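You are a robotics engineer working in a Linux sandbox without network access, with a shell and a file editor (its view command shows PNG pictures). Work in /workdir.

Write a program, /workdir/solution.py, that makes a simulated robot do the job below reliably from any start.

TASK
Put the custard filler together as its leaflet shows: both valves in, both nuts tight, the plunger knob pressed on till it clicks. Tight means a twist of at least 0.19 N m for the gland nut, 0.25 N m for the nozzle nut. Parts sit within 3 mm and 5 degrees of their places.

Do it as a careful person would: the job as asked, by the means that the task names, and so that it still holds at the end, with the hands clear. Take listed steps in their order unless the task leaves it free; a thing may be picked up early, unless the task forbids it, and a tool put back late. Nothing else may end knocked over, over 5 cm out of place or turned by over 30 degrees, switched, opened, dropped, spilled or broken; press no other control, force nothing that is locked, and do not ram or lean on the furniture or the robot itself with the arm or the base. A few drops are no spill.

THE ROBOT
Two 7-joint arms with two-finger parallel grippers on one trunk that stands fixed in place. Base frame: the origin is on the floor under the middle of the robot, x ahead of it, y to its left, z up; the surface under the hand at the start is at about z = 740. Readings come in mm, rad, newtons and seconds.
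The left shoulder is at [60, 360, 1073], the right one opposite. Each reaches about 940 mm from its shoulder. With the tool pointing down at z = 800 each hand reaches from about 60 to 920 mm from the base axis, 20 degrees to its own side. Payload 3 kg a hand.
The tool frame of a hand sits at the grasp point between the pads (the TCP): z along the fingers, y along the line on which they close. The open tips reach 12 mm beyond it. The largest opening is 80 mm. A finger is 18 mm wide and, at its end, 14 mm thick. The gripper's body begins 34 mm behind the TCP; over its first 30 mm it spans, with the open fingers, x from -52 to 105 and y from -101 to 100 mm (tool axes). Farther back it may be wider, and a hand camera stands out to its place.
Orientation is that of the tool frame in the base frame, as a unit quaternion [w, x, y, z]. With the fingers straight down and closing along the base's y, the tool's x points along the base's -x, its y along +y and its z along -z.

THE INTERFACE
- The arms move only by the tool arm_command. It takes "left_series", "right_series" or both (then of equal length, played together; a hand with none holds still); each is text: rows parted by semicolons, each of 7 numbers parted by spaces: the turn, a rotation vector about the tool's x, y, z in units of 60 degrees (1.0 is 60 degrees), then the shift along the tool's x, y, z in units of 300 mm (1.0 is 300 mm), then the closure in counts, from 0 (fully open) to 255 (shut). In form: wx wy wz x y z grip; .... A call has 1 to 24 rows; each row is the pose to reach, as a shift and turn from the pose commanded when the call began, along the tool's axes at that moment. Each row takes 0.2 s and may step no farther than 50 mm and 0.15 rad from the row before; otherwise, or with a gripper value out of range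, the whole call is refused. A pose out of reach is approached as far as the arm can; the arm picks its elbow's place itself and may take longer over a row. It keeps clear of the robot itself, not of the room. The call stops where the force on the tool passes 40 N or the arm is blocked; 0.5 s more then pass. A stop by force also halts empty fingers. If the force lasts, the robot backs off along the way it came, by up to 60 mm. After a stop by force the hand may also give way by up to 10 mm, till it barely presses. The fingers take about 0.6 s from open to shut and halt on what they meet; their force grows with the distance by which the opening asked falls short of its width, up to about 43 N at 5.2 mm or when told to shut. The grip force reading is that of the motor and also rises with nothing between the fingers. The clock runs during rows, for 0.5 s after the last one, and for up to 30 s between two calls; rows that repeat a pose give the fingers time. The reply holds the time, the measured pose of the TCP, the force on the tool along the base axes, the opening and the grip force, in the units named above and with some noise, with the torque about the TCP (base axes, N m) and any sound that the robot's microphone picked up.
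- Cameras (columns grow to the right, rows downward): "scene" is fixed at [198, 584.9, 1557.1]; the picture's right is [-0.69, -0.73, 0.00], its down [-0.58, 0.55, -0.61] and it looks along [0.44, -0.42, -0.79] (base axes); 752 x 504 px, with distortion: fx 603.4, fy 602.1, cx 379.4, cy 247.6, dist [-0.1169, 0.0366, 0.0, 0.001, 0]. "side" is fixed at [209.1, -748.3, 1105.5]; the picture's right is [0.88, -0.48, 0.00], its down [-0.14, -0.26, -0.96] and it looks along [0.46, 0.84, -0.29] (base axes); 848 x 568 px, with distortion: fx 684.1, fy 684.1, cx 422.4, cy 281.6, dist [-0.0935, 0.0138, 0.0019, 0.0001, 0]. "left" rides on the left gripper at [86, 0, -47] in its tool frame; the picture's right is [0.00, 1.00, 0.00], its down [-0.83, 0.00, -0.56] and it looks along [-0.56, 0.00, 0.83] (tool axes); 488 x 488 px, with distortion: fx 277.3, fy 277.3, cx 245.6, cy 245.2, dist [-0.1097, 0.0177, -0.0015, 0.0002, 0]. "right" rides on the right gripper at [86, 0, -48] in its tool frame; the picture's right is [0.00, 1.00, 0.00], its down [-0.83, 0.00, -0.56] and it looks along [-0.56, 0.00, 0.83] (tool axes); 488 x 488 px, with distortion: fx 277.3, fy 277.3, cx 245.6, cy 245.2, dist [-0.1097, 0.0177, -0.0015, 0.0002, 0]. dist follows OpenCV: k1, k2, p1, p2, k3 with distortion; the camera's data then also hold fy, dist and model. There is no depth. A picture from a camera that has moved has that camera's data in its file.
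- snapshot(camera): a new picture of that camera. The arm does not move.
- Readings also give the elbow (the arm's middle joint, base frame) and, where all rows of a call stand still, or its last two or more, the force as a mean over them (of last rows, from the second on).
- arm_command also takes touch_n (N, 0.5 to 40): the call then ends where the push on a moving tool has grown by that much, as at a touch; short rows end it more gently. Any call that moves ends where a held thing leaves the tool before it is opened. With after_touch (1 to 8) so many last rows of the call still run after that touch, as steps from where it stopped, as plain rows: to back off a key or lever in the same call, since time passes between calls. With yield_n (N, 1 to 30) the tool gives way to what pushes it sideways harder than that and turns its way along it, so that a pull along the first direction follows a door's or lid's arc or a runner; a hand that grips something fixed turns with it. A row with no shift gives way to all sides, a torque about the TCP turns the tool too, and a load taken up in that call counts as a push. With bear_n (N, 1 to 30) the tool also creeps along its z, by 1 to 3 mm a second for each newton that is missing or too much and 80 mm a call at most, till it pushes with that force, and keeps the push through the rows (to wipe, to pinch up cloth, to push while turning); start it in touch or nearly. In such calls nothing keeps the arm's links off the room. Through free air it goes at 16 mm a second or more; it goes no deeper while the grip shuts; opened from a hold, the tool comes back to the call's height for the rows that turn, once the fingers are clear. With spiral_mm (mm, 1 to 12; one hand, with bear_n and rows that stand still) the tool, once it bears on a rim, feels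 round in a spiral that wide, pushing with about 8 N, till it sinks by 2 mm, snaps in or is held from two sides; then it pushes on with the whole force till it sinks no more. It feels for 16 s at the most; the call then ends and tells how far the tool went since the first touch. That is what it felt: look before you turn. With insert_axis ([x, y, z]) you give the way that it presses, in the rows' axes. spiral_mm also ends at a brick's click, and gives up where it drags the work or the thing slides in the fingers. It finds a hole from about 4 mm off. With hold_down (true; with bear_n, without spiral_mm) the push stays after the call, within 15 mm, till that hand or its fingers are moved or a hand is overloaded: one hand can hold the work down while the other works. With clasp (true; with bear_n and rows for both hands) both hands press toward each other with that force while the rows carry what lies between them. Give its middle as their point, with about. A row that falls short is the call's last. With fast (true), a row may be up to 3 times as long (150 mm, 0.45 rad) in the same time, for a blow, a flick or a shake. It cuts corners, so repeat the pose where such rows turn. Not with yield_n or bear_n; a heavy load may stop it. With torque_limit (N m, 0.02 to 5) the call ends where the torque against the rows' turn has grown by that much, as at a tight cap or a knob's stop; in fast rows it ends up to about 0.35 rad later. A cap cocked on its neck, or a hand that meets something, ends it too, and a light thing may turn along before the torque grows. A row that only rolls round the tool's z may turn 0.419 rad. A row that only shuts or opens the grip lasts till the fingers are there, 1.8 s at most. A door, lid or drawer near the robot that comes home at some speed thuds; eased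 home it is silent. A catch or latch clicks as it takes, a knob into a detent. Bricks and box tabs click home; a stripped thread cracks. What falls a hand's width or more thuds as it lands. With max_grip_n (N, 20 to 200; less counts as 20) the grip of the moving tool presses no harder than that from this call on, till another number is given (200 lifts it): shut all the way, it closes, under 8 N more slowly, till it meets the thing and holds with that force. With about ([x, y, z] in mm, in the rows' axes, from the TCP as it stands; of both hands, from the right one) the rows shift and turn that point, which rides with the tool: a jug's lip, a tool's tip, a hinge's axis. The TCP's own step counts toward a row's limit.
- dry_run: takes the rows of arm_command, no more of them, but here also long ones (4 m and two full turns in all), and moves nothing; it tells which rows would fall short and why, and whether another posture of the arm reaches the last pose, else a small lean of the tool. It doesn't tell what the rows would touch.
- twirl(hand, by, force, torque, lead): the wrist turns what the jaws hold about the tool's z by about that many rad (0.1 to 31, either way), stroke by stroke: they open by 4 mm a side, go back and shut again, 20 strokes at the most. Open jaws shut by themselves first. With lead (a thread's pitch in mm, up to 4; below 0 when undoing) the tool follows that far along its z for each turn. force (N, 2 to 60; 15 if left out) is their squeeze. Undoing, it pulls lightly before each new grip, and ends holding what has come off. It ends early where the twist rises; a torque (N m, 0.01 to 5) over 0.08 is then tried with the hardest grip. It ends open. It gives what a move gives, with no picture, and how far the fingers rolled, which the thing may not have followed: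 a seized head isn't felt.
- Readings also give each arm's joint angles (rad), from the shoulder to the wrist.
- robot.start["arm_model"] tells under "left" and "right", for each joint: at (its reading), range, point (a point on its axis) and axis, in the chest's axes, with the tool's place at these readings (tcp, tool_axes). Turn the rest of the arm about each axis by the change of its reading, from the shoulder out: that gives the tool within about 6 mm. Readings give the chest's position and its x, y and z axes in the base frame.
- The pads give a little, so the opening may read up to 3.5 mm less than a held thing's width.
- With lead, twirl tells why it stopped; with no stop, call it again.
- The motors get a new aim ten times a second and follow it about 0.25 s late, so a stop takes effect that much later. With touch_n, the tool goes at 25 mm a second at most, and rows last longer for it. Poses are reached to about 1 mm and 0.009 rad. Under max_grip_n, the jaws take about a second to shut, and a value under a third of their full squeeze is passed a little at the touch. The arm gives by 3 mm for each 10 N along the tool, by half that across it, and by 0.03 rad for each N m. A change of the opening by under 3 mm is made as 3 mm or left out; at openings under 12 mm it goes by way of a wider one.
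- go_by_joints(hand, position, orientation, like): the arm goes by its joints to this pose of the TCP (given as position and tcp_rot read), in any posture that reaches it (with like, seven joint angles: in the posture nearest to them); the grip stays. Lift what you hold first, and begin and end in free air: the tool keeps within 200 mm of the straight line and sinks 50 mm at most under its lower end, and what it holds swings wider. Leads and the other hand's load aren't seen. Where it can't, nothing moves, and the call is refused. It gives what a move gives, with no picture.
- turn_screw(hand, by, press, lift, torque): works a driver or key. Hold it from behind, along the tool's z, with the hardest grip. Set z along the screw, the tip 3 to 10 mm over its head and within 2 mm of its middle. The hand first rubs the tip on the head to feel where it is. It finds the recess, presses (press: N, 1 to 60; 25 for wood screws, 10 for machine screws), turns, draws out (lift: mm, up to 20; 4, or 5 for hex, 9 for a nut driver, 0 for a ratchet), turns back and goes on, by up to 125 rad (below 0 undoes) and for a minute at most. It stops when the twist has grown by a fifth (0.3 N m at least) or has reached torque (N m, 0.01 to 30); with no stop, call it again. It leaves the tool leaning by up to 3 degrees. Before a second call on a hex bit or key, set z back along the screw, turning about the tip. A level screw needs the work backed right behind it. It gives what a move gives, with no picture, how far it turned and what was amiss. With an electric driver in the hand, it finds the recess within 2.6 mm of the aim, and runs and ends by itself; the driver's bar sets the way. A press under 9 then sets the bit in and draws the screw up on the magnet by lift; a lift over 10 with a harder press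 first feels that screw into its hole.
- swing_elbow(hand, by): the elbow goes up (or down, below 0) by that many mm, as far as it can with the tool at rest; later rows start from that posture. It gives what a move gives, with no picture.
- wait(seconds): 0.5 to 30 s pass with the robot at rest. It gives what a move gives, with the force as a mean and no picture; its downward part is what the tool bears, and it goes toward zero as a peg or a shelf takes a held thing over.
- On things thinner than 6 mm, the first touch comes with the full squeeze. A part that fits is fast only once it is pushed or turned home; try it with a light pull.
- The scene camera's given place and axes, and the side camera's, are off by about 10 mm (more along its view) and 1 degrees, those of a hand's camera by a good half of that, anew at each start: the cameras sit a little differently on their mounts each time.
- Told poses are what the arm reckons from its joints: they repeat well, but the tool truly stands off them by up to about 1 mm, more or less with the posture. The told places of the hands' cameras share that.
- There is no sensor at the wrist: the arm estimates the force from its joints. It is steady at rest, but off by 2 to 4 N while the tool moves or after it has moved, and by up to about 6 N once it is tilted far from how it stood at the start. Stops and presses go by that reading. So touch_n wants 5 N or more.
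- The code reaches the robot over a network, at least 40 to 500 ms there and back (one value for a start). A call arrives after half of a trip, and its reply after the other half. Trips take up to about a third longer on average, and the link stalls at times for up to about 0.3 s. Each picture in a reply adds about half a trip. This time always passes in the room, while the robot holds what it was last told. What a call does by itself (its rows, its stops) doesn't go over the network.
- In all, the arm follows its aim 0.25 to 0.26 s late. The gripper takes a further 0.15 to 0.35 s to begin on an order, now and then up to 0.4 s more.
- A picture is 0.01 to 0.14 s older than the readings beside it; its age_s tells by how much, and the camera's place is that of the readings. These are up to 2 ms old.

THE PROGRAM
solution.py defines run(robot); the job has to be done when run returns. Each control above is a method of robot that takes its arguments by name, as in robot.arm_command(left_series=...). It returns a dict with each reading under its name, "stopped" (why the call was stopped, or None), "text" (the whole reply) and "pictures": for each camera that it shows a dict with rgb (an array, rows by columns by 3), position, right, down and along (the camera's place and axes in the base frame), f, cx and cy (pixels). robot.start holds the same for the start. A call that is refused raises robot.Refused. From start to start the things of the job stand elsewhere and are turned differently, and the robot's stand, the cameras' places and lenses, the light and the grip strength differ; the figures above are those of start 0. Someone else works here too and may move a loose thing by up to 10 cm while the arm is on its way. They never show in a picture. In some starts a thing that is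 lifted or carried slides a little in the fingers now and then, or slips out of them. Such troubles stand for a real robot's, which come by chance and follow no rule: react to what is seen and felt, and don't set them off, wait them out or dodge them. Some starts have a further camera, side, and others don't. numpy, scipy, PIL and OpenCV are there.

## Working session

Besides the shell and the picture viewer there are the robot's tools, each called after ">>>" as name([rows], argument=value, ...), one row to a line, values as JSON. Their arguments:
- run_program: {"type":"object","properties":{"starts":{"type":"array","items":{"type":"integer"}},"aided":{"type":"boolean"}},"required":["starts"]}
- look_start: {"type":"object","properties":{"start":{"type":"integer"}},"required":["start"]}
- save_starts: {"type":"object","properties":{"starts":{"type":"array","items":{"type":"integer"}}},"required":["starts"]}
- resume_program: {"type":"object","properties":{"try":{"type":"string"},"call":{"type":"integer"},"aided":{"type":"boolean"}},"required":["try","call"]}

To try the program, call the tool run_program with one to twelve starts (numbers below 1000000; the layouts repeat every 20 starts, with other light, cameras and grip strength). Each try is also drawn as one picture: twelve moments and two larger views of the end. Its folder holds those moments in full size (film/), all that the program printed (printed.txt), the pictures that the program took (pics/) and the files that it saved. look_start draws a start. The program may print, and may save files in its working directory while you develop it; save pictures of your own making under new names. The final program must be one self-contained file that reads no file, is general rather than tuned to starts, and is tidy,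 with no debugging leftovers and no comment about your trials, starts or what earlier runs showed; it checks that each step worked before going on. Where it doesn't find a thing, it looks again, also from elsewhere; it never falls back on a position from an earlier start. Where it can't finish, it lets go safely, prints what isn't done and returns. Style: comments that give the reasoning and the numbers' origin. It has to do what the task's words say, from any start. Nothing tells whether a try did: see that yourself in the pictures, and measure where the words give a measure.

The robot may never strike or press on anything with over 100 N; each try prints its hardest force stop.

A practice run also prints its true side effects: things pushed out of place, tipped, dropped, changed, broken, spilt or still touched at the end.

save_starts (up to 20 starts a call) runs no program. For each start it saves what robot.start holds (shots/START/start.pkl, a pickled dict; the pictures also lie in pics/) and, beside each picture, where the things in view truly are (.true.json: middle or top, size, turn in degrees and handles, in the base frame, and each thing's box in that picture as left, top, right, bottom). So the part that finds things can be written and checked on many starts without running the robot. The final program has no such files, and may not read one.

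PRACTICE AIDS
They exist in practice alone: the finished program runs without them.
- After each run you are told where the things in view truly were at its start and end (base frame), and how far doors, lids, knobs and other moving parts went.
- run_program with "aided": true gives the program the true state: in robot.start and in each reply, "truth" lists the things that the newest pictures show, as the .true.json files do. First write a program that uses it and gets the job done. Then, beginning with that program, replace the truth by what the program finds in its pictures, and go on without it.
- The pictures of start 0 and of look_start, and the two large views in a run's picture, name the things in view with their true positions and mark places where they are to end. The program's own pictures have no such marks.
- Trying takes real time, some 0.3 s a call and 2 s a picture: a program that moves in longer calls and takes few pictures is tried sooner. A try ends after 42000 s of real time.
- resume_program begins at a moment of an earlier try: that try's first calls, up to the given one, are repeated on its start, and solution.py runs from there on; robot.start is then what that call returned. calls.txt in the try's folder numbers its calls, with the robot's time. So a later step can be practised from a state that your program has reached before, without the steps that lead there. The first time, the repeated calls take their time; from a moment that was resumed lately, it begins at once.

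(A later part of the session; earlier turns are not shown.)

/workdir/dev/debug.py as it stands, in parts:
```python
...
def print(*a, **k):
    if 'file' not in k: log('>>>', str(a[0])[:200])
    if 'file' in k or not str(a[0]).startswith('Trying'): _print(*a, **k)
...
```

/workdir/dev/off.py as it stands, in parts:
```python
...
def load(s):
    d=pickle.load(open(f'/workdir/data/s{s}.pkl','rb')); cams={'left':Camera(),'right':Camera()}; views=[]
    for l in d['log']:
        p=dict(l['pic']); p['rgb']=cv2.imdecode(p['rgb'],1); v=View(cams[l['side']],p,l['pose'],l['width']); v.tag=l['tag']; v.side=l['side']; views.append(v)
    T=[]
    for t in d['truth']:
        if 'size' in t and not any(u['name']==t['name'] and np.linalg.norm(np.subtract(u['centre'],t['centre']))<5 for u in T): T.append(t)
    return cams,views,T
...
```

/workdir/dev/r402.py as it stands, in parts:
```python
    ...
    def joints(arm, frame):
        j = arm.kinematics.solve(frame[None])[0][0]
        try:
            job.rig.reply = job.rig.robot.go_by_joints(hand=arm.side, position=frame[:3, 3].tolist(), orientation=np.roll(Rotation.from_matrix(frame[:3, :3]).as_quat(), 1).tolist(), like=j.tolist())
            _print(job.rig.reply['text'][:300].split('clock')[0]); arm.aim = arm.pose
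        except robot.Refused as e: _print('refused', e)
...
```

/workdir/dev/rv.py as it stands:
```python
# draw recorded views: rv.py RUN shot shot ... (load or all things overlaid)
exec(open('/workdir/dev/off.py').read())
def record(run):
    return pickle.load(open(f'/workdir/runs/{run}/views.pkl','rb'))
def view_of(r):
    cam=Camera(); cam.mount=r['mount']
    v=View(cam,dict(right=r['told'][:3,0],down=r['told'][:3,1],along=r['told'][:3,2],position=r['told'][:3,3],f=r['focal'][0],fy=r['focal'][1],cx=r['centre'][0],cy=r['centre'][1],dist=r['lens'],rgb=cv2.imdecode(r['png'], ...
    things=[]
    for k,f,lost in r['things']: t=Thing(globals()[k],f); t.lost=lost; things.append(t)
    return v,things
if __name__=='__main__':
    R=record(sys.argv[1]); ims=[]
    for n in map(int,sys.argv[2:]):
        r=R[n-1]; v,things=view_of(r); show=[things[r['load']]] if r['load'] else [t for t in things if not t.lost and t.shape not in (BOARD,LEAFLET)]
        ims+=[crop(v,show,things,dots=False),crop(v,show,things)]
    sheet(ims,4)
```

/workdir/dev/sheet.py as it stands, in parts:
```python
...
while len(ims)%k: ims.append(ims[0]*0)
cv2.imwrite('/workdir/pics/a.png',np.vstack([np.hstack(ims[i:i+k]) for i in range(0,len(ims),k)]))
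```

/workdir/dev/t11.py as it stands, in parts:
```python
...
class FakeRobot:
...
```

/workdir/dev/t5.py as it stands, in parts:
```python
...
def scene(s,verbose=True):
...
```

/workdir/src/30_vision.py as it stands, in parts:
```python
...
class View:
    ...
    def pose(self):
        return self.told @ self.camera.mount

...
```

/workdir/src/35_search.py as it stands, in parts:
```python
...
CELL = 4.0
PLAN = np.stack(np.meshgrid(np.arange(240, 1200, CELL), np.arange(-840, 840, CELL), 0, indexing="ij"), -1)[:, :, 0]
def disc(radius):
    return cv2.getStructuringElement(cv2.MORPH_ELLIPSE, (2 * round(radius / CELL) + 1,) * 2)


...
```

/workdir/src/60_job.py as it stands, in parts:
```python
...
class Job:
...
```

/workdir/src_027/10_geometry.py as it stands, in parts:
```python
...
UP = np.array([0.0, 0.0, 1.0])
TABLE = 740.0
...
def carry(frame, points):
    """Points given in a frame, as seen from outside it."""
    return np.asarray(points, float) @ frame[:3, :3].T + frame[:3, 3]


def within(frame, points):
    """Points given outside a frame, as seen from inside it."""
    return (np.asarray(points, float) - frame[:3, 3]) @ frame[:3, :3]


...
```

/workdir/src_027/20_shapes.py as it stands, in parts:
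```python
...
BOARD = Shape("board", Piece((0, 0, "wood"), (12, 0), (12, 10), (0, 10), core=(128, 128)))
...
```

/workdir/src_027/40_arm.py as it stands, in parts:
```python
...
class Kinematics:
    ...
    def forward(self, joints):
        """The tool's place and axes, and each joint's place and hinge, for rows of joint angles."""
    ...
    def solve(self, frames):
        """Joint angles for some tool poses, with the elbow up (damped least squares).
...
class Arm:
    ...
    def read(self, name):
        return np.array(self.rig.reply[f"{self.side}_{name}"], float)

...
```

```bash
cd /workdir && sed -n 250,570p src/60_job.py; cat dev/debug.py
```

```text
    def inspect(self, steps):
        """Those of some steps (each with its part) whose part the pictures do not show at home."""
        middle = np.mean([carry(self.seat(step, step.home), step.shape.middle) for step in steps], axis=0)
        views = self.look_round(middle, 200 if len(steps) == 1 else 270)
        self.follow(self.scene.base, *views)
        return [step for step, part in steps.items() if not self.seated(part, step, views)]

    # ---- handling

    def pick(self, part, plan):
        arm, planned = plan.arm, part.pose
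        self.travel(arm, shifted(plan.frame, UP * 85), descend=False)
        arm.set_opening(plan.opening)
        for lift in (35, 6):
            self.follow(part, arm.look())
            if apart(part.pose, planned, part.shape.middle)[0] > 4:
                raise Trouble(f"the {part.shape.name} has shifted")
            goal = part.pose @ inverse(planned) @ plan.frame
            if arm.creep(shifted(goal, UP * lift), 5.0):
                part.lost = True
                raise Trouble("the hand touched something on its way down")
        arm.settle(shifted(goal, UP * 6))
        if arm.creep(goal, 1.5):
            arm.rise(1.5)
        arm.set_opening(0)
        part.confirmed = False
        if not -5 < arm.width - plan.grasp.width < 2:
            part.lost = True
            arm.set_opening(plan.opening)
            raise Trouble(f"the fingers did not get hold of the {part.shape.name}")
        # The pads centre the part between them and set its axis in their plane.
        held = inverse(arm.pose) @ goal @ inverse(plan.grasp.pose)
        arm.held = shifted(inverse(plan.grasp.pose), (held[:3, 3] - inverse(plan.grasp.pose)[:3, 3]) * (1, 0, 1))
        arm.load, arm.load_width, arm.misses = part, arm.width, 0

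    def aim(self, arm, target, drops=(0,)):
        """The best pose for the load at a target, given how it sits in the fingers, and the drop."""
        site, tool = Site(self.scene, arm, arm.load, target, drops), inverse(arm.held)
        _, frame, drop = site.best(tool, arm.load_width + RELEASE_PLAY + 1, site.strains([tool])[0])
        return None if frame is None else (frame @ arm.held, drop)

    def let_go(self, arm):
        part = arm.load
        arm.set_opening(arm.load_width + RELEASE_PLAY + 1)
        arm.rise(max(55, part.pose[2, 3] + part.shape.height + 30 - arm.pose[2, 3]))

    def insert(self, arm, step, target, drop):
        """Line the load up over its port, lower it until it rests, and let go."""
        scene, part = self.scene, arm.load
        target = inverse(scene.base.pose) @ target
        entry = scene.obstacles(self.seat(step, 0)[:3, 3], 31, part)[:, 2].max() - TABLE - step.rest
        along = unit(np.cross(UP, (scene.base.pose @ target @ inverse(arm.held))[:3, 1]))
        aside = ASIDES[arm.misses] @ [along, np.cross(UP, along)]

        def tool(lift):
            return shifted(scene.base.pose @ target @ inverse(arm.held), aside + UP * lift)

        self.travel(arm, tool(entry + 35), descend=False)
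        planned = tool(0)
        for lift in (entry + 12, entry + 4):
            view = arm.look()
            self.follow(scene.base, view)
            self.follow_load(arm, view)
            shift, tilt = apart(tool(0), planned)
            if shift > 4 or tilt > 4 * DEG:
                raise Trouble(f"the {part.shape.name} is not held as planned")
            if arm.creep(tool(lift), 4.0):
                arm.misses += 1
                raise Trouble(f"the {part.shape.name} touched something above its place")
        arm.settle(tool(entry + 4))
        short = arm.bear(tool(drop or -3)[2, 3], step.push) - tool(0)[2, 3]
        self.note("short", round(short - drop, 1), "drop", drop, "aside", arm.misses)  # dev
        if short > max(PROUD[part.shape], drop + 2.5):
            arm.misses += 1
            arm.rise(tool(entry + 12)[2, 3] - arm.aim[2, 3], 4)
            raise Trouble(f"the {part.shape.name} does not go in")
        self.let_go(arm)
        part.pose = self.seat(step, step.rest)
        scene.mounted.append(part)

    def set_down(self, arm):
        """Put the load down on the table: where it was planned to rest, or else wherever it can."""
        part, planned, self.rest = arm.load, [self.rest] * (self.rest is not None), None
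        aims = (self.aim(arm, rest) for rest in itertools.chain(planned, self.resting_places(part)))
        target, _ = next(filter(None, aims), (None, None))
        if target is None:
            raise Trouble(f"there is nowhere to put the {part.shape.name}")

        def tool(lift):
            return shifted(target, UP * lift) @ inverse(arm.held)

        self.travel(arm, tool(40), descend=False)
        self.follow_load(arm, arm.look())
        if arm.creep(tool(6), 4.0):
            raise Trouble(f"the {part.shape.name} touched something above the table")
        arm.settle(tool(6))
        arm.bear(tool(-2)[2, 3], 5)
        self.let_go(arm)
        part.lost = True

    def press(self, part, step):
        """Push a part home with the shut fingertips. The knob is home once it has clicked."""
        def clicked():
            return part.shape is KNOB and any("snap" in sound or "click" in sound for sound in self.rig.sounds)

        tools = []
        for lean in LEANS[np.abs(LEANS) < 35 * DEG]:
            axes = tool_axes(0, lean)
            tools.append(pose(UP * part.shape.height - axes @ (9 * np.sign(lean), 0, 12.1), axes))
        options = []
        for arm in self.arms:
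            site = Site(self.scene, arm, part, self.seat(step, step.home))
            for rank, (tool, strains) in enumerate(zip(tools, site.strains(tools))):
                cost, frame, _ = site.best(tool, 0, strains)
                options.append((cost + 0.3 * rank + arm.parked, arm, frame))
        _, arm, frame = min(options, key=lambda option: option[0])
        if frame is None:
            raise Trouble(f"the {part.shape.name} is out of reach")
        frame = inverse(self.scene.base.pose) @ frame
        self.travel(arm, shifted(self.scene.base.pose @ frame, UP * 45), descend=False)
        self.follow(self.scene.base, arm.look())
        arm.set_opening(0)
        frame = self.scene.base.pose @ frame
        if not arm.creep(shifted(frame, UP * 8), 4.0):
            arm.settle(shifted(frame, UP * 8))
        short = arm.bear(frame[2, 3] - 4, 36 if part.shape is KNOB else 30, clicked) - frame[2, 3]
        self.note("pressed", round(short, 1), self.rig.sounds)  # dev
        arm.rise(60)
        if abs(short) > 3 or part.shape is KNOB and not clicked():
            part.lost = True
            raise Trouble(f"the {part.shape.name} has not gone home")
        return True

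    def screw(self, nut, step):
        """Turn a nut down in strokes, by a turn at the most. Returns whether it is tight.

        It is once the twist has stopped the hand, and stops it again at once after a new grip.
        Well before the thread's end, it takes more stops in a row to rule out a wrong reading.
        """
        plan = plan_strokes(self.scene, self.arms, nut, self.seat(step, step.home))
        if plan is None:
            raise Trouble(f"there is no room to turn the {nut.shape.name}")
        arm, way, first, span = plan
        opening, pause = way.width + RELEASE_PLAY, self.turned[nut] + 2 * math.pi
        thread = (step.rest - step.home) / THREAD_LEAD * 2 * math.pi

        def tool(angle, sink=0.0):
            left = max(0, thread - self.turned[nut] - angle) * THREAD_LEAD / (2 * math.pi)
            return self.seat(step, step.home + left - sink) @ pose(axes=turn(UP * (first - angle))) @ way.pose

        self.travel(arm, shifted(tool(0), UP * 60), descend=False)
        arm.set_opening(opening)
        self.follow(self.scene.base, arm.look())
        if arm.creep(tool(0)):
            nut.lost = True
            raise Trouble("the hand touched something on its way down")
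        stops, tight = 0, False
        while not tight and (stops or self.turned[nut] < pause):
            arm.settle(tool(0))
            arm.set_opening(0)
            before, width = arm.pose, arm.width
            if abs(width - way.width) > 3:
                nut.lost = True
                arm.set_opening(opening)
                raise Trouble(f"the fingers did not get hold of the {nut.shape.name}")
            # Slowly near the thread's end: the stop comes late, and the base turns along till then.
            angles = [0.0]
            while angles[-1] < span:
                near = self.turned[nut] + angles[-1] > thread - 0.4
                angles.append(min(span, angles[-1] + (0.035 if near else 0.12)))
            stop = arm.play([tool(angle, 0.5) for angle in (*angles[1:], span)], torque_limit=TWIST)
            angle = -rotvec(arm.pose[:3, :3] @ before[:3, :3].T)[2]
            self.note("stroke", round((self.turned[nut] + angle) / DEG), round(angle / DEG), "stop" if stop else "", width, arm.read("contact_force"), arm.read("torque")[2])  # dev
            arm.set_opening(opening)
            self.turned[nut] += angle
            stops = (stops + 1 if angle < 15 * DEG else 1) if stop else 0
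            tight = stops >= (2 if self.turned[nut] > thread - 0.5 else 4)
            if not tight:
                back = np.linspace(angle, 0, math.ceil(abs(angle) / 0.11) + 1)[1:]
                arm.play([spun(tool(0), self.seat(step, 0)[:3, 3], -k) for k in (*back, 0)])
        arm.rise(70)
        nut.pose = tool(0) @ inverse(way.pose)
        if not tight and self.turned[nut] > thread + 3 * math.pi:
            raise Trouble(f"the {nut.shape.name} does not get tight")
        return tight

    # ---- planning the moves

    def route(self, part, step):
        """A grasp that takes a part to its seat, or else to a place on the table from which one does."""
        seat = self.seat(step, step.rest)
        plan = plan_transfer(self.scene, self.arms, part, seat, step.drops)
        if plan:
            return plan, None
        righting = None  # a part on its head may need more than one move
        for rest in self.resting_places(part) if self.in_reach(part) else ():
            plan = plan_transfer(self.scene, self.arms, part, rest)
            if plan and not righting and math.acos(rest[2, 2]) < part.tilt - 30 * DEG:
                righting = plan, rest
            with self.scene.supposing(part, rest):
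                if plan and plan_transfer(self.scene, self.arms, part, seat, step.drops):
                    return plan, rest
        return righting

    def in_reach(self, part):
        return plan_transfer(self.scene, self.arms, part, part.pose) is not None

    def plan(self, part, step):
        """Which part to take next, how, and where to rest it: the step's own, or one in its way."""
        scene = self.scene
        route = self.route(part, step)
        if route:
            return part, *route
        loose = [other for other in scene.things(part, *scene.mounted) if other in scene.parts]
        for other in sorted(loose, key=lambda other: np.linalg.norm(other.middle - part.middle) - other.shape.height):
            with scene.supposing(other, shifted(other.pose, -UP * 500)):
                if not self.in_reach(part):
                    continue
            for rest in self.resting_places(other, (0,)):
                plan = plan_transfer(scene, self.arms, other, rest)
                with scene.supposing(other, rest):
                    if plan and self.route(part, step):
                        return other, plan, rest
        part.lost = True
        raise Trouble(f"no grasp takes the {part.shape.name} to its place")

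    def resting_places(self, part, tilts=None):
        spots = self.scene.free_spots(np.array([580, 0.3 * part.middle[1]]))
        for tilt, spot in itertools.product(tilts or (0, *TIPPING.get(part.shape, ()), LYING[part.shape]), spots):
            for heading in (90, -90, 45, -45, 0) if tilt else (0,):
                axes = turn(UP * heading * DEG) @ turn([0, tilt * DEG, 0])
                middle = (axes @ part.shape.middle) * (1, 1, 0)
                yield pose(spot - middle - UP * (part.shape.hull @ axes[2]).min(), axes)

    # ---- the steps

    def advance(self, part, step):
        """Do the next thing that a step needs. Returns whether the step is done."""
        scene, arm = self.scene, next((arm for arm in self.arms if arm.load), None)
        if scene.base.lost:
            if arm:  # the hands have to be free for looking
                self.set_down(arm)
            self.find_again(scene.base)
        elif arm:
            wanted = arm.load is part and self.rest is None and arm.misses < len(ASIDES)
            aim = wanted and self.aim(arm, self.seat(step, step.rest), step.drops)
            if aim:
                self.insert(arm, step, *aim)
            else:
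                self.set_down(arm)
        elif part.lost:
            self.find_again(part, step)
        elif part not in scene.mounted:
            while self.set_aside:
                self.find_again(self.set_aside.pop())
            taken, plan, self.rest = self.plan(part, step)
            self.set_aside += [taken] * (taken is not part)
            self.pick(taken, plan)
        elif not step.finish or getattr(self, step.finish)(part, step):
            part.pose = self.seat(step, step.home)
            if not self.inspect({step: part}):
                return True
            part.lost = True
            raise Trouble(f"the {part.shape.name} does not sit in its place")
        return False

    def assemble(self):
        self.take_stock()
        for step in STEPS:
            # Of the two valves, each port takes the one on its own side.
            side = self.seat(step, 0)[1, 3] - self.scene.base.pose[1, 3]
            part = max((p for p in self.scene.parts if p.shape is step.shape and p not in self.scene.mounted),
                       key=lambda p: side * p.middle[1])
            troubles = collections.Counter()
            for _ in range(MOST_MOVES):
                try:
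                    if self.advance(part, step):
                        break
                except (Trouble, self.rig.robot.Refused) as trouble:
                    troubles[str(trouble)] += 1
                    if troubles[str(trouble)] > MOST_REPEATS:
                        raise
                    print(f"Trying again: {trouble}.")
            else:
                raise Trouble(f"the {step.shape.name} could not be fitted")
            self.done[step] = part
        # Valves, plunger and the hopper's rim are covered by now; they were seen at home after their steps.
        in_sight = {step: part for step, part in self.done.items() if step.shape not in (VALVE, PLUNGER, HOPPER)}
        for step in self.inspect(in_sight):
            del self.done[step]

    def withdraw(self):
        """Put down what a hand still holds, and take both hands away."""
        for arm in sorted(self.arms, key=lambda arm: arm.parked):
            for _ in range(3):
                with contextlib.suppress(Trouble, self.rig.robot.Refused):
                    if arm.load:
                        self.set_down(arm)
                    if not arm.parked:
                        self.park(arm)


def run(robot):
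    job = Job(robot)
    try:
        job.assemble()
    except (Trouble, robot.Refused) as trouble:
        print(f"Giving up: {trouble}.")
    job.withdraw()
    left = [step.shape.name for step in STEPS if step not in job.done]
    print(f"Not done: {', '.join(left)}." if left else "The custard filler is put together.")


# ================= development only
import pickle, time, traceback
np.set_printoptions(suppress=True, precision=1, linewidth=200)
LOG = open('log.txt', 'w', buffering=1)
RECORD = []; JOINTS = []
TRUE_NAMES = {'poppet valve': VALVE, 'pump plunger': PLUNGER, 'dose collar': COLLAR, 'filling nozzle': NOZZLE, 'custard hopper': HOPPER, 'hopper lid': LID,
              'gland nut': GLAND_NUT, 'plunger knob': KNOB, 'nozzle nut': NOZZLE_NUT, 'filler pump base': BASE}
KEY = {id(v): k for k, v in list(globals().items()) if isinstance(v, Shape)}
STATE = dict(job=None, truth=[], shot=0)
def log(*a):
    j = STATE['job']; print('%6.1f' % float(j.rig.reply['clock']), *a, file=LOG)
def tilt_of(f): return math.degrees(math.acos(np.clip(f[2, 2], -1, 1)))
def err(thing):
    c = [t for t in STATE['truth'] if TRUE_NAMES.get(t['name']) is thing.shape and 'centre' in t]
    if not c: return ''
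    t = min(c, key=lambda t: np.linalg.norm(thing.middle - t['centre']))
    return 'err %s tilt %.1f/%s' % (thing.middle - t['centre'], tilt_of(thing.pose), t.get('tilt'))
class Spy:
    def __init__(s, robot): s._r = robot; s.start = robot.start; s.Refused = robot.Refused; s.n = 0
    def __getattr__(s, name):
        f = getattr(s._r, name)
        def call(**k):
            r = f(**k); s.n += 1
            if 'truth' in r and name == 'snapshot': STATE['truth'] = r['truth']
            if name == 'arm_command':
                side = 'left' if 'left_series' in k else 'right'
                JOINTS.append((s.n, side, r[side + '_joint angles'], r[side + '_position'], r[side + '_tcp_rot'], r[side + '_elbow']))
                if 'trace' in STATE: STATE['trace'].append((r[side + '_position'][2], r[side + '_contact_force'][2], np.hypot(*r[side + '_contact_force'][:2])))
                heard = [l for l in r['text'].splitlines() if l.startswith('heard')]
                if (r['stopped'] and 'torque' not in r['stopped'] and not ('trace' in STATE and 'changed by' in r['stopped'])) or heard:
                    log('   call', s.n, side, (r['stopped'] or '').split(';')[0].replace('the force on the tool changed by as much as was asked','touch').replace('stopped in ','').replace(' (%s hand)' % side,''), heard or '', np.array(r[side + '_position']), 'F', np.array(r[side + '_contact_force']), 'w', r[side + '_width'])
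            return r
        return call
def patch(cls, name):
    def deco(f):
        old = getattr(cls, name); setattr(cls, name, lambda *a, **k: f(old, *a, **k))
    return deco
@patch(Arm, 'look')
def _(old, arm):
    v = old(arm); j = STATE['job']; sc = j.scene; STATE['shot'] += 1; v.shot = STATE['shot']
    enc = lambda t: (KEY[id(t.shape)], t.pose.copy(), t.lost)
    RECORD.append(dict(side=arm.side, told=v.told, focal=v.focal, centre=v.centre, lens=v.lens, tool=v.tool, width=v.width, mount=arm.camera.mount.copy(), truth=STATE['truth'],
                       png=cv2.imencode('.png', v.rgb)[1], things=[enc(t) for t in (sc.base, *sc.furniture, *sc.parts)] if sc else [], call=j.rig.robot.n,
                       load=sc.parts.index(arm.load) + 6 if arm.load else None))
    return v
@patch(Job, 'take_stock')
def _(old, j):
    old(j); log('stock cpu %.0f' % time.process_time(), ' '.join('%s %.2f' % (t.shape.name, t.match) for t in [j.scene.base] + j.scene.parts))
    d = j.scene; enc = lambda t: (KEY[id(t.shape)], t.pose)
    pickle.dump(dict(base=enc(d.base), furniture=[enc(t) for t in d.furniture], parts=[enc(t) for t in d.parts], top=d.top, covered=d.covered, cloth=d.cloth, area=d.area, mounts=[a.camera.mount for a in j.arms]), open('scene.pkl', 'wb'))
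@patch(Job, 'follow')
def _(old, j, thing, *views):
    b = thing.pose; view = views[0]
    try: return old(j, thing, *views)
    finally: log('  follow #%d' % view.shot, thing.shape.name, 'moved', thing.middle - carry(b, thing.shape.middle), 'share %.2f match %.2f' % (view.share(thing, j.scene.things(thing)), likeness(thing, [view], j.scene.things(thing))[0]), err(thing))
@patch(Job, 'follow_load')
def _(old, j, arm, view):
    b = arm.held; r = old(j, arm, view); m = arm.load.shape.middle
    log('  load #%d' % view.shot, 'moved', carry(arm.held, m) - carry(b, m), 'turn %.1f' % (rotvec(arm.held[:3, :3] @ b[:3, :3].T)[1] / DEG), 'match %.2f' % arm.load.match, err(arm.load)); return r
@patch(Job, 'pick')
def _(old, j, part, plan):
    log('PICK', part.shape.name, 'call', j.rig.robot.n, plan.arm.side, 'lean %.0f cost %.1f' % (plan.grasp.lean / DEG, plan.cost), 'at', part.middle, 'tilt %.0f' % tilt_of(part.pose), 'tool', tool_angles(plan.frame) / DEG, 'grip', plan.grasp.pose[:3, 3])
    old(j, part, plan); log('  gripped width', plan.arm.width, 'force', plan.arm.read('finger_force'))
@patch(Job, 'let_go')
def _(old, j, arm, *a):
    log('  let go: foot', within(j.scene.base.pose, arm.load.pose[:3, 3]), 'F', arm.read('contact_force')); return old(j, arm, *a)
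@patch(Arm, 'bear')
def _(old, arm, floor, *a):
    STATE['trace'] = []; r = old(arm, floor, *a); log('  bear', ' '.join('%.1f:%.0f/%.0f' % (z - floor, f, l) for z, f, l in (lambda t: t if len(t) < 9 else t[:4] + t[-5:])(STATE.pop('trace')))); return r
for name in ('insert', 'set_down', 'press', 'screw', 'find_again', 'hand_over', 'check', 'inspect'):
    if hasattr(Job, name):
        @patch(Job, name)
        def _(old, j, *a, name=name):
            t = next((x for x in a if isinstance(x, Thing)), None)
            log(name.upper(), t.shape.name if t else '', 'call', j.rig.robot.n); r = old(j, *a)
            if name == 'find_again': log('  found', t.middle, 'tilt %.0f' % tilt_of(t.pose), err(t))
            return r
Job.note = lambda j, *a: log('  ', *a)
_init = Job.__init__
def init(j, robot): _init(j, robot); STATE['job'] = j
Job.__init__ = init
_print = print
def print(*a, **k):
    if 'file' not in k: log('>>>', str(a[0])[:200])
    if 'file' in k or not str(a[0]).startswith('Trying'): _print(*a, **k)
_run = run
def run(robot):
    try: _run(Spy(robot))
    except Exception: log(traceback.format_exc()); raise
    finally: log('end cpu %.0f' % time.process_time()); pickle.dump(RECORD, open('views.pkl', 'wb')); pickle.dump(JOINTS, open('joints.pkl', 'wb'))
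```

```bash
cd /workdir && ls runs | tr '\n' ' '; echo; ls dev; cat dev/oj.py; cat dev/t29.py; cat brief.py
```

```text
002_start2 003_start2 004_start2 005_start19 006_start19 007_start19 008_start19 009_start19 010_start19 011_start19 012_start19 013_start17 014_start17 015_start1 016_start1 017_start100 017_start102 017_start103 017_start104 017_start105 017_start106 017_start107 017_start108 017_start109 017_start110 018_start101 018_start111 018_start112 018_start113 018_start114 018_start115 018_start116 018_start117 018_start118 018_start119 019_start0 020_start204 021_start204 022_start204 023_start204 024_start200 024_start201 024_start202 024_start204 024_start205 024_start207 024_start209 024_start211 024_start214 024_start216 024_start217 024_start219 025_start17 025_start19 025_start200 025_start201 025_start202 025_start214 026_start303 026_start305 026_start306 026_start307 026_start308 026_start309 027_start310 027_start311 027_start312 027_start313 027_start315 027_start316 028_start316 029_start316 030_start316 031_start400 031_start401 031_start402 031_start404 031_start414 031_start418 032_start402 033_start402 033_start414 034_start402 
aid.py
arm0.py
ba.py
basem.py
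cal2.pkl
debug.py
dims.py
e1.py
e10.py
e11.py
e12.py
e2.py
e20.py
e21.py
e3.py
e4.py
e5.py
e6.py
e7.py
e8.py
e9.py
gripview.py
lib0.py
off.py
oj.py
r316.py
r402.py
res.py
rv.py
shape.pkl
shapefit.py
shapes.py
sheet.py
sor0.py
stat.py
t1.py
t10.py
t11.py
t12.py
t13.py
t14.py
t15.py
t16.py
t17.py
t18.py
t19.py
t2.py
t20.py
t21.py
t22.py
t23.py
t24.py
t25.py
t26.py
t27.py
t28.py
t29.py
t3.py
t30.py
t31.py
t4.py
t5.py
t6.py
t7.py
t8.py
t9.py
x1.py
x2.py
# offline job at a recorded shot
exec(open('/workdir/dev/rv.py').read().split("if __name__")[0]); exec(open('/workdir/dev/t11.py').read().split("if __name__")[0].split("\n",2)[2])
def job_at(run,shot):
    R=record(run); r=R[shot-1]; job=Job(FakeRobot(104)); d=pickle.load(open(f'/workdir/runs/{run}/scene.pkl','rb'))
    v,things=view_of(r); sc=job.scene=Scene.__new__(Scene)
    sc.base, sc.furniture, sc.parts = things[0], things[1:6], things[6:]; sc.leaflet = sc.furniture[0]
    for k in ('top', 'covered', 'cloth', 'area'): setattr(sc, k, d[k])
    sc.mounted = [p for p in sc.parts if np.abs(within(sc.base.pose, p.pose[:3, 3])[1]) < 5 and np.abs(within(sc.base.pose, p.pose[:3, 3])[0]) < 90 and p.pose[2,3]>780]
    for arm in job.arms:
        f=r['tool'] if arm.side==r['side'] else pose((470,540*arm.sign,1070),tool_axes(0)); arm.parked=arm.side!=r['side']
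        job.rig.reply.update({arm.side+'_position':f[:3,3],arm.side+'_tcp_rot':np.roll(Rotation.from_matrix(f[:3,:3]).as_quat(),1),arm.side+'_width':r['width'],arm.side+'_joint angles':arm.kinematics.solve(f[None])[0][0]}); arm.aim=f
    return job,v,r
exec(open('/workdir/dev/t11.py').read().split("if __name__")[0])
job=Job(FakeRobot(104)); K={a.side:a.kinematics for a in job.arms}
for run in sys.argv[1:]:
    J=pickle.load(open(f'/workdir/runs/{run}/joints.pkl','rb')); last={}
    for n,side,j,p,q,e in J:
        f=pose(p,Rotation.from_quat(np.roll(q,-1)).as_matrix()); m,s=K[side].solve(f[None]); pts=K[side].forward(m)[2][0]; tp=K[side].forward(np.array([j]))[2][0]
        d=np.linalg.norm(pts[3]-tp[3])
        if abs(d-last.get(side,0))>35:
            last[side]=d; print(n,side[0],np.round(p).astype(int),(tool_angles(f)/DEG).round().astype(int),'true',np.round(j,1),'mine',m[0].round(1),'elbow off %.0f dz %.0f'%(d,tp[3][2]-pts[3][2]))
# one-screen summary of run logs
import sys,re,glob
for pat in sys.argv[1:]:
  for d in sorted(glob.glob(f'/workdir/runs/{pat}*')):
    try: L=open(d+'/log.txt').read().splitlines()
    except OSError: continue
    print('==',d.split('/')[-1],L[-1][:40] if L else 'EMPTY'); last=None; n=0; out=[]
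    for l in L:
        t=l[7:].strip(); w=None
        if t.startswith('PICK'): m=re.match(r'PICK (.*) call \d+ (\w)\w+ lean (\S+)',t); w=f'| {m[1]} {m[2]}{m[3]}'
        elif t.startswith('>>>'): w=f'[{l[:7].strip()} '+t[4:].replace('Trying again: ','').replace('the ','')[:70]+']'
        elif t.startswith('short'): x=t.split(); w=f's{x[1]}'+(f'd{x[3]}' if x[3]!='0' else '')+(f'a{x[5]}' if len(x)>5 and x[5]!='0' else '')
        elif t.startswith('pressed'): w='p'+t.split()[1]
        elif t.startswith('stroke') and 'stop' in t: w='T'+t.split()[1]
        elif t.startswith('seated'):
            m=re.match(r'seated (.*) \[(.*?)\] tilt (\S+) match (\S+)',t); d=sum(float(x)**2 for x in m[2].split())**.5
            w=f'<{m[1]} {d:.1f} {m[3]}d {m[4]}>' if d>1.7 or float(m[3])>2.5 or float(m[4])<.36 else None
        elif t.startswith('hunt'): w='hunt:'+t.split()[1][:3]+t.split()[-1]
        elif t.startswith('SET_DOWN'): w='DOWN'
        elif t.startswith('FIND_AGAIN'): w='FIND('+t.split()[1]+')'
        elif t.startswith('call') and ('limit' in t or 'blocked' in t): w='!!'+t[:60]
        elif t.startswith('call') and 'heard' in t and 'snap' not in t: w='!!'+t[t.index('heard'):][:20]
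        elif t.startswith('load #'):
            m=re.search(r'moved \[(.*?)\] turn (\S+)',t); mv=[abs(float(x)) for x in m[1].split()]
            if max(mv)>1.2 or abs(float(m[2]))>1.2: w='slid'+t[5:9].strip()
        elif 'Traceback' in l or re.match(r'\w*Error',l): w=l[:150]
        if w is None: continue
        out.append(w)
    s=' '.join(out); print(s if len(s)<1100 else s[:800]+' ... '+s[-300:])
```

```bash
cd /workdir && export OPENBLAS_NUM_THREADS=1 && cat dev/t11.py dev/t20.py dev/rv.py; cat > dev/t32.py <<'EOF'
exec(open('/workdir/dev/t11.py').read().split("if __name__")[0])
import glob
tiles=[]
for d in sorted(glob.glob('/workdir/runs/02[67]_*')+glob.glob('/workdir/runs/031_*')+glob.glob('/workdir/runs/033_*414')+glob.glob('/workdir/runs/025_start1*')):
    s=pickle.load(open(d+'/scene.pkl','rb'))
    im=np.zeros(s['top'].shape+(3,),np.uint8); im[s['top']>0]=(90,140,190); im[s['covered']>0]//=2
    for p in s['cloth']:
        c=((p[:2]-PLAN[0,0,:2])/CELL).round().astype(int); im[c[0]:c[0]+2,c[1]:c[1]+2]=(0,0,255)
    for k,f in [s['base']]+s['furniture']+s['parts']:
        pts=carry(f,globals()[k].cloud if k!='BOARD' else BOARD.pieces[0].rings[:,:3]); c=((pts[:,:2]-PLAN[0,0,:2])/CELL).round().astype(int); c=c[((c>=0)&(c<im.shape[:2])).all(1)]
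        im[c[:,0],c[:,1]]=(255,255,255) if k=='HOPPER' else (0,200,0)
    im=np.ascontiguousarray(im[::-1,::-1]); cv2.putText(im,d.split('/')[-1],(5,15),0,0.5,(0,255,255),1); tiles.append(im)
while len(tiles)%4: tiles.append(tiles[0]*0)
cv2.imwrite('/workdir/pics/a.png',np.vstack([np.hstack(tiles[i:i+4]) for i in range(0,len(tiles),4)]))
EOF
python dev/t32.py
```

```text
# plan all steps on the cached scenes
exec(open('/workdir/dev/off.py').read())
class FakeRobot:
    def __init__(s,n): s.start=dict(arm_model=pickle.load(open(f'/workdir/data/s{n}.pkl','rb'))['model'],left_position=[0,0,0],right_position=[0,0,0],left_tcp_rot=[0,0,1,0],right_tcp_rot=[0,0,1,0],**{'chest position':[0,0,1073],'chest axes':np.eye(3)})
def job_of(s):
    job=Job(FakeRobot(s)); d=pickle.load(open(f'/workdir/data/scene{s}.pkl','rb')); sc=job.scene=Scene.__new__(Scene)
    dec=lambda t:Thing(globals()[t[0]],t[1])
    sc.base=dec(d['base']); sc.furniture=[dec(t) for t in d['furniture']]; sc.leaflet=sc.furniture[0]; sc.parts=[dec(t) for t in d['parts']]; sc.mounted=[]
    for k in ('top','covered','cloth','area'): setattr(sc,k,d[k])
    return job
def plan_all(s):
    job=job_of(s); sc=job.scene; out=[]; t0=time.process_time()
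    for step in STEPS:
        side=job.seat(step,0)[1,3]-sc.base.pose[1,3]
        part=max((p for p in sc.parts if p.shape is step.shape and p not in sc.mounted),key=lambda p:side*p.middle[1])
        tilt=round(math.acos(min(1,part.axis[2]))/DEG); w=(step.shape.name[:3] if step.shape is not NOZZLE_NUT else 'nut')+(f'^{tilt}' if tilt>4 else '')
        try:
            taken,plan,rest=job.plan(part,step)
            if taken is not part: w+=f'[aside {taken.shape.name}]'; taken.pose=rest; taken,plan,rest=job.plan(part,step)
            if rest is not None: w+=f'[via {plan.arm.side[0]}{plan.grasp.lean/DEG:.0f} {rest[:2,3].round().astype(int).tolist()} z{rest[2,2]:.0f}]'; part.pose=rest; taken,plan,rest=job.plan(part,step)
            arm=plan.arm; arm.load=part; arm.held=inverse(plan.grasp.pose); arm.load_width=plan.grasp.width-1
            aim=job.aim(arm,job.seat(step,step.rest),step.drops); arm.load=None
            w+=f':{arm.side[0]}{plan.grasp.lean/DEG:.0f}'+(f'/c{plan.cost:.0f}' if plan.cost>4 else '')+('/NOAIM' if not aim else f'/d{aim[1]}' if aim[1] else '')
        except Trouble: w+=':FAIL'
        part.pose=job.seat(step,step.home); sc.mounted.append(part)
        if step.finish=='screw':
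            p=plan_strokes(sc,job.arms,part,part.pose); w+='(NOSTROKE)' if p is None else f'({p[0].side[0]}{p[1].lean/DEG:.0f},{p[3]/DEG:.0f})'
        out.append(w)
    print(s,' '.join(out),'t%.0f'%(time.process_time()-t0),flush=True)
if __name__=='__main__':
    for s in map(int,sys.argv[1:]): plan_all(s)
# offline stock-taking on recorded first views
exec(open('/workdir/dev/rv.py').read().split("if __name__")[0])
def views_of(run):
    if run.isdigit(): cams,views,T=load(int(run)); return list(cams.values()),views,T
    R=record(run)[:18]; cams={'left':Camera(),'right':Camera()}; views=[]; T=[]
    for r in R:
        v,_=view_of(r); v.camera=cams[r['side']]; views.append(v)
        T+=[t for t in r['truth'] if 'size' in t and 'centre' in t]
    return list(cams.values()),views,T
if __name__=='__main__':
  for run in sys.argv[1:]:
    cams,views,T=views_of(run); t0=time.process_time(); sc=Scene(views,cams); out=[]
    for sh in (LID,KNOB,NOZZLE_NUT,COLLAR,VALVE,VALVE,HOPPER,GLAND_NUT,PLUNGER,NOZZLE):
        th=sc.find(sh,views,LAID_OUT); sc.parts.append(th); c=[t for t in T if NAMES.get(t['name']) is sh]
        if not c: out.append(f'{sh.name}?'); continue
        t=min(c,key=lambda t:np.linalg.norm(th.middle-t['centre'])); e=np.linalg.norm(th.middle-t['centre']); dt=abs(th.tilt/DEG-t['tilt'])
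        if sh is COLLAR: dt=min(dt,abs(180-th.tilt/DEG-t['tilt']))
        if th.match<.62 or e>2.2 or dt>2: out.append(f"{sh.name} {th.match:.2f}/{e:.1f}/{dt:.0f}d"+('!!!' if e>4 or dt>8 else ''))
    print(run,' '.join(out),'t %.0f'%(time.process_time()-t0),flush=True)
# draw recorded views: rv.py RUN shot shot ... (load or all things overlaid)
exec(open('/workdir/dev/off.py').read())
def record(run):
    return pickle.load(open(f'/workdir/runs/{run}/views.pkl','rb'))
def view_of(r):
    cam=Camera(); cam.mount=r['mount']
    v=View(cam,dict(right=r['told'][:3,0],down=r['told'][:3,1],along=r['told'][:3,2],position=r['told'][:3,3],f=r['focal'][0],fy=r['focal'][1],cx=r['centre'][0],cy=r['centre'][1],dist=r['lens'],rgb=cv2.imdecode(r['png'],1)),r['tool'],r['width'])
    things=[]
    for k,f,lost in r['things']: t=Thing(globals()[k],f); t.lost=lost; things.append(t)
    return v,things
if __name__=='__main__':
    R=record(sys.argv[1]); ims=[]
    for n in map(int,sys.argv[2:]):
        r=R[n-1]; v,things=view_of(r); show=[things[r['load']]] if r['load'] else [t for t in things if not t.lost and t.shape not in (BOARD,LEAFLET)]
        ims+=[crop(v,show,things,dots=False),crop(v,show,things)]
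    sheet(ims,4)
```

View /workdir/pics/a.png

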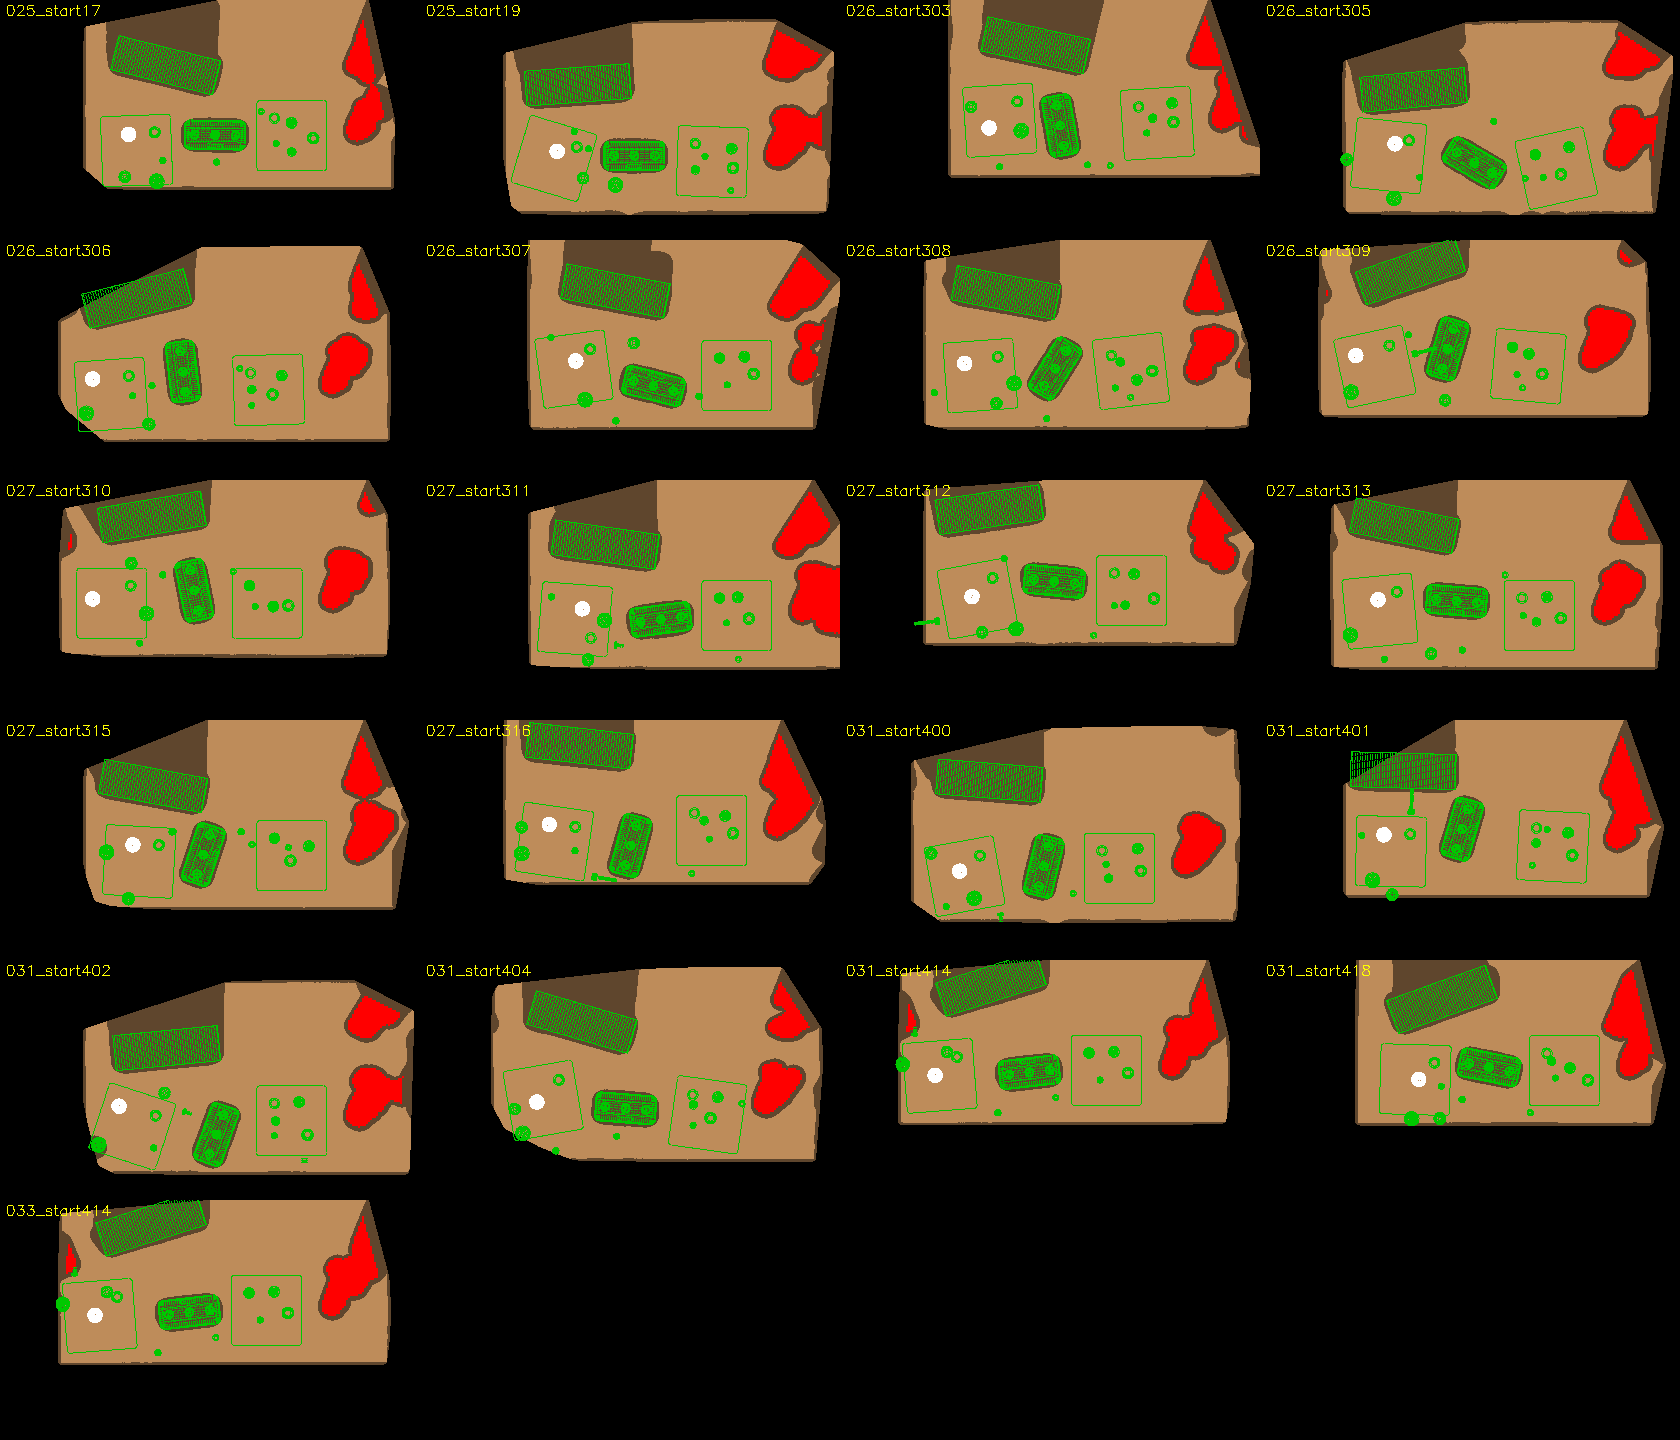

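```bash
cd /workdir && export OPENBLAS_NUM_THREADS=1 && cp -r src src_034 && cat > dev/t33.py <<'EOF'
exec(open('/workdir/dev/t11.py').read().split("if __name__")[0])
import glob
for d in sorted(glob.glob('/workdir/runs/02[4567]_*')+glob.glob('/workdir/runs/031_*')+glob.glob('/workdir/runs/033_*414')):
    try: s=pickle.load(open(d+'/scene.pkl','rb'))
    except OSError: continue
    leaf=s['furniture'][0][1]; base=s['base'][1]
    x, y, z = np.moveaxis(within(leaf, PLAN + UP * TABLE), -1, 0)
    known = (np.abs(x) < 290) & (z < 30) | (np.abs(within(base, PLAN)[..., :2]) < (170, 110)).all(2)
    m=np.uint8(s['covered'] & cv2.erode(s['top'], disc(20)) & ~known)
    dt=cv2.distanceTransform(m,cv2.DIST_L2,5)*CELL
    n,lab=cv2.connectedComponents(m)
    print(d.split('/')[-1],[(PLAN[lab==k].mean(0)[:2].round().astype(int).tolist(),int(dt[lab==k].max())) for k in range(1,n) if dt[lab==k].max()>15])
EOF
python dev/t33.py
cat > dev/t34.py <<'EOF'
exec(open('/workdir/dev/t11.py').read().split("if __name__")[0])
import glob
job=Job(FakeRobot(104)); K={a.side:a.kinematics for a in job.arms}
for d in sorted(glob.glob('/workdir/runs/03[13]_*')):
    try: J=pickle.load(open(d+'/joints.pkl','rb'))
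    except OSError: continue
    for side in K:
        rows=[r for r in J if r[1]==side]
        if not rows: continue
        F=np.array([pose(p,Rotation.from_quat(np.roll(q,-1)).as_matrix()) for n,_,j,p,q,e in rows]); T=np.array([r[2] for r in rows])
        m,s=K[side].solve(F); pm=K[side].forward(m)[2]; pt=K[side].forward(T)[2]
        dz=pt[:,3,2]-pm[:,3,2]; low=F[:,2,3]<950
        print(d.split('/')[-1],side,len(rows),'|j3|>1:%.2f >1.3:%.2f >2:%.2f'%tuple((np.abs(T[:,2])>k).mean() for k in (1,1.3,2)),'max|j1| %.1f'%np.abs(T[:,0]).max(),'low: dz<-25:%.2f <-60:%.2f <-120:%.2f min %.0f'%(*[(dz[low]<-k).mean() for k in (25,60,120)],dz[low].min()),'model |j3| max %.1f'%np.abs(m[:,2]).max())
EOF
python dev/t34.py
```

```text
024_start201 [([804, -659], 92), ([1134, -667], 39)]
024_start204 [([691, -586], 83), ([974, -630], 79)]
024_start216 [([754, -781], 16), ([932, -646], 113)]
024_start217 [([857, -632], 87)]
025_start17 [([847, -619], 72)]
025_start19 [([657, -658], 88), ([970, -643], 90)]
025_start200 [([701, -588], 88), ([978, -634], 67)]
025_start201 [([807, -654], 91), ([1125, -663], 46)]
025_start202 [([445, -751], 17), ([665, -667], 86), ([990, -644], 69)]
025_start214 [([903, -572], 71), ([956, 559], 31)]
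026_start303 [([876, -673], 68)]
026_start305 [([649, -658], 85), ([965, -644], 87)]
026_start306 [([700, -539], 88), ([972, -614], 63)]
026_start307 [([744, -719], 60), ([999, -682], 92)]
026_start308 [([748, -639], 87), ([696, -765], 20), ([997, -625], 75)]
026_start309 [([809, -543], 92), ([987, 572], 20), ([1126, -628], 28)]
027_start310 [([805, -539], 91), ([958, 556], 24), ([1099, -632], 37)]
027_start311 [([727, -751], 141), ([1007, -699], 87)]
027_start312 [([976, -652], 82)]
027_start313 [([750, -591], 88), ([1024, -638], 69)]
027_start315 [([639, -745], 16), ([855, -629], 88)]
027_start316 [([686, -751], 16), ([912, -625], 83)]
031_start400 [([702, -590], 88)]
031_start401 [([884, -621], 84)]
031_start402 [([455, 429], 16), ([658, -658], 88), ([965, -650], 78)]
031_start404 [([688, -587], 83), ([975, -631], 67)]
031_start414 [([906, -565], 92), ([965, 557], 32)]
031_start418 [([929, -645], 87)]
033_start414 [([908, -565], 92), ([964, 556], 36)]
033_start402 left 298 |j3|>1:0.31 >1.3:0.13 >2:0.07 max|j1| 2.4 low: dz<-25:0.45 <-60:0.14 <-120:0.06 min -190 model |j3| max 0.6
033_start402 right 289 |j3|>1:0.75 >1.3:0.60 >2:0.50 max|j1| 2.5 low: dz<-25:0.66 <-60:0.05 <-120:0.05 min -214 model |j3| max 0.6
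033_start414 left 95 |j3|>1:0.00 >1.3:0.00 >2:0.00 max|j1| 0.4 low: dz<-25:0.00 <-60:0.00 <-120:0.00 min -7 model |j3| max 0.2
033_start414 right 80 |j3|>1:0.00 >1.3:0.00 >2:0.00 max|j1| 0.8 low: dz<-25:0.00 <-60:0.00 <-120:0.00 min -9 model |j3| max 0.1
```

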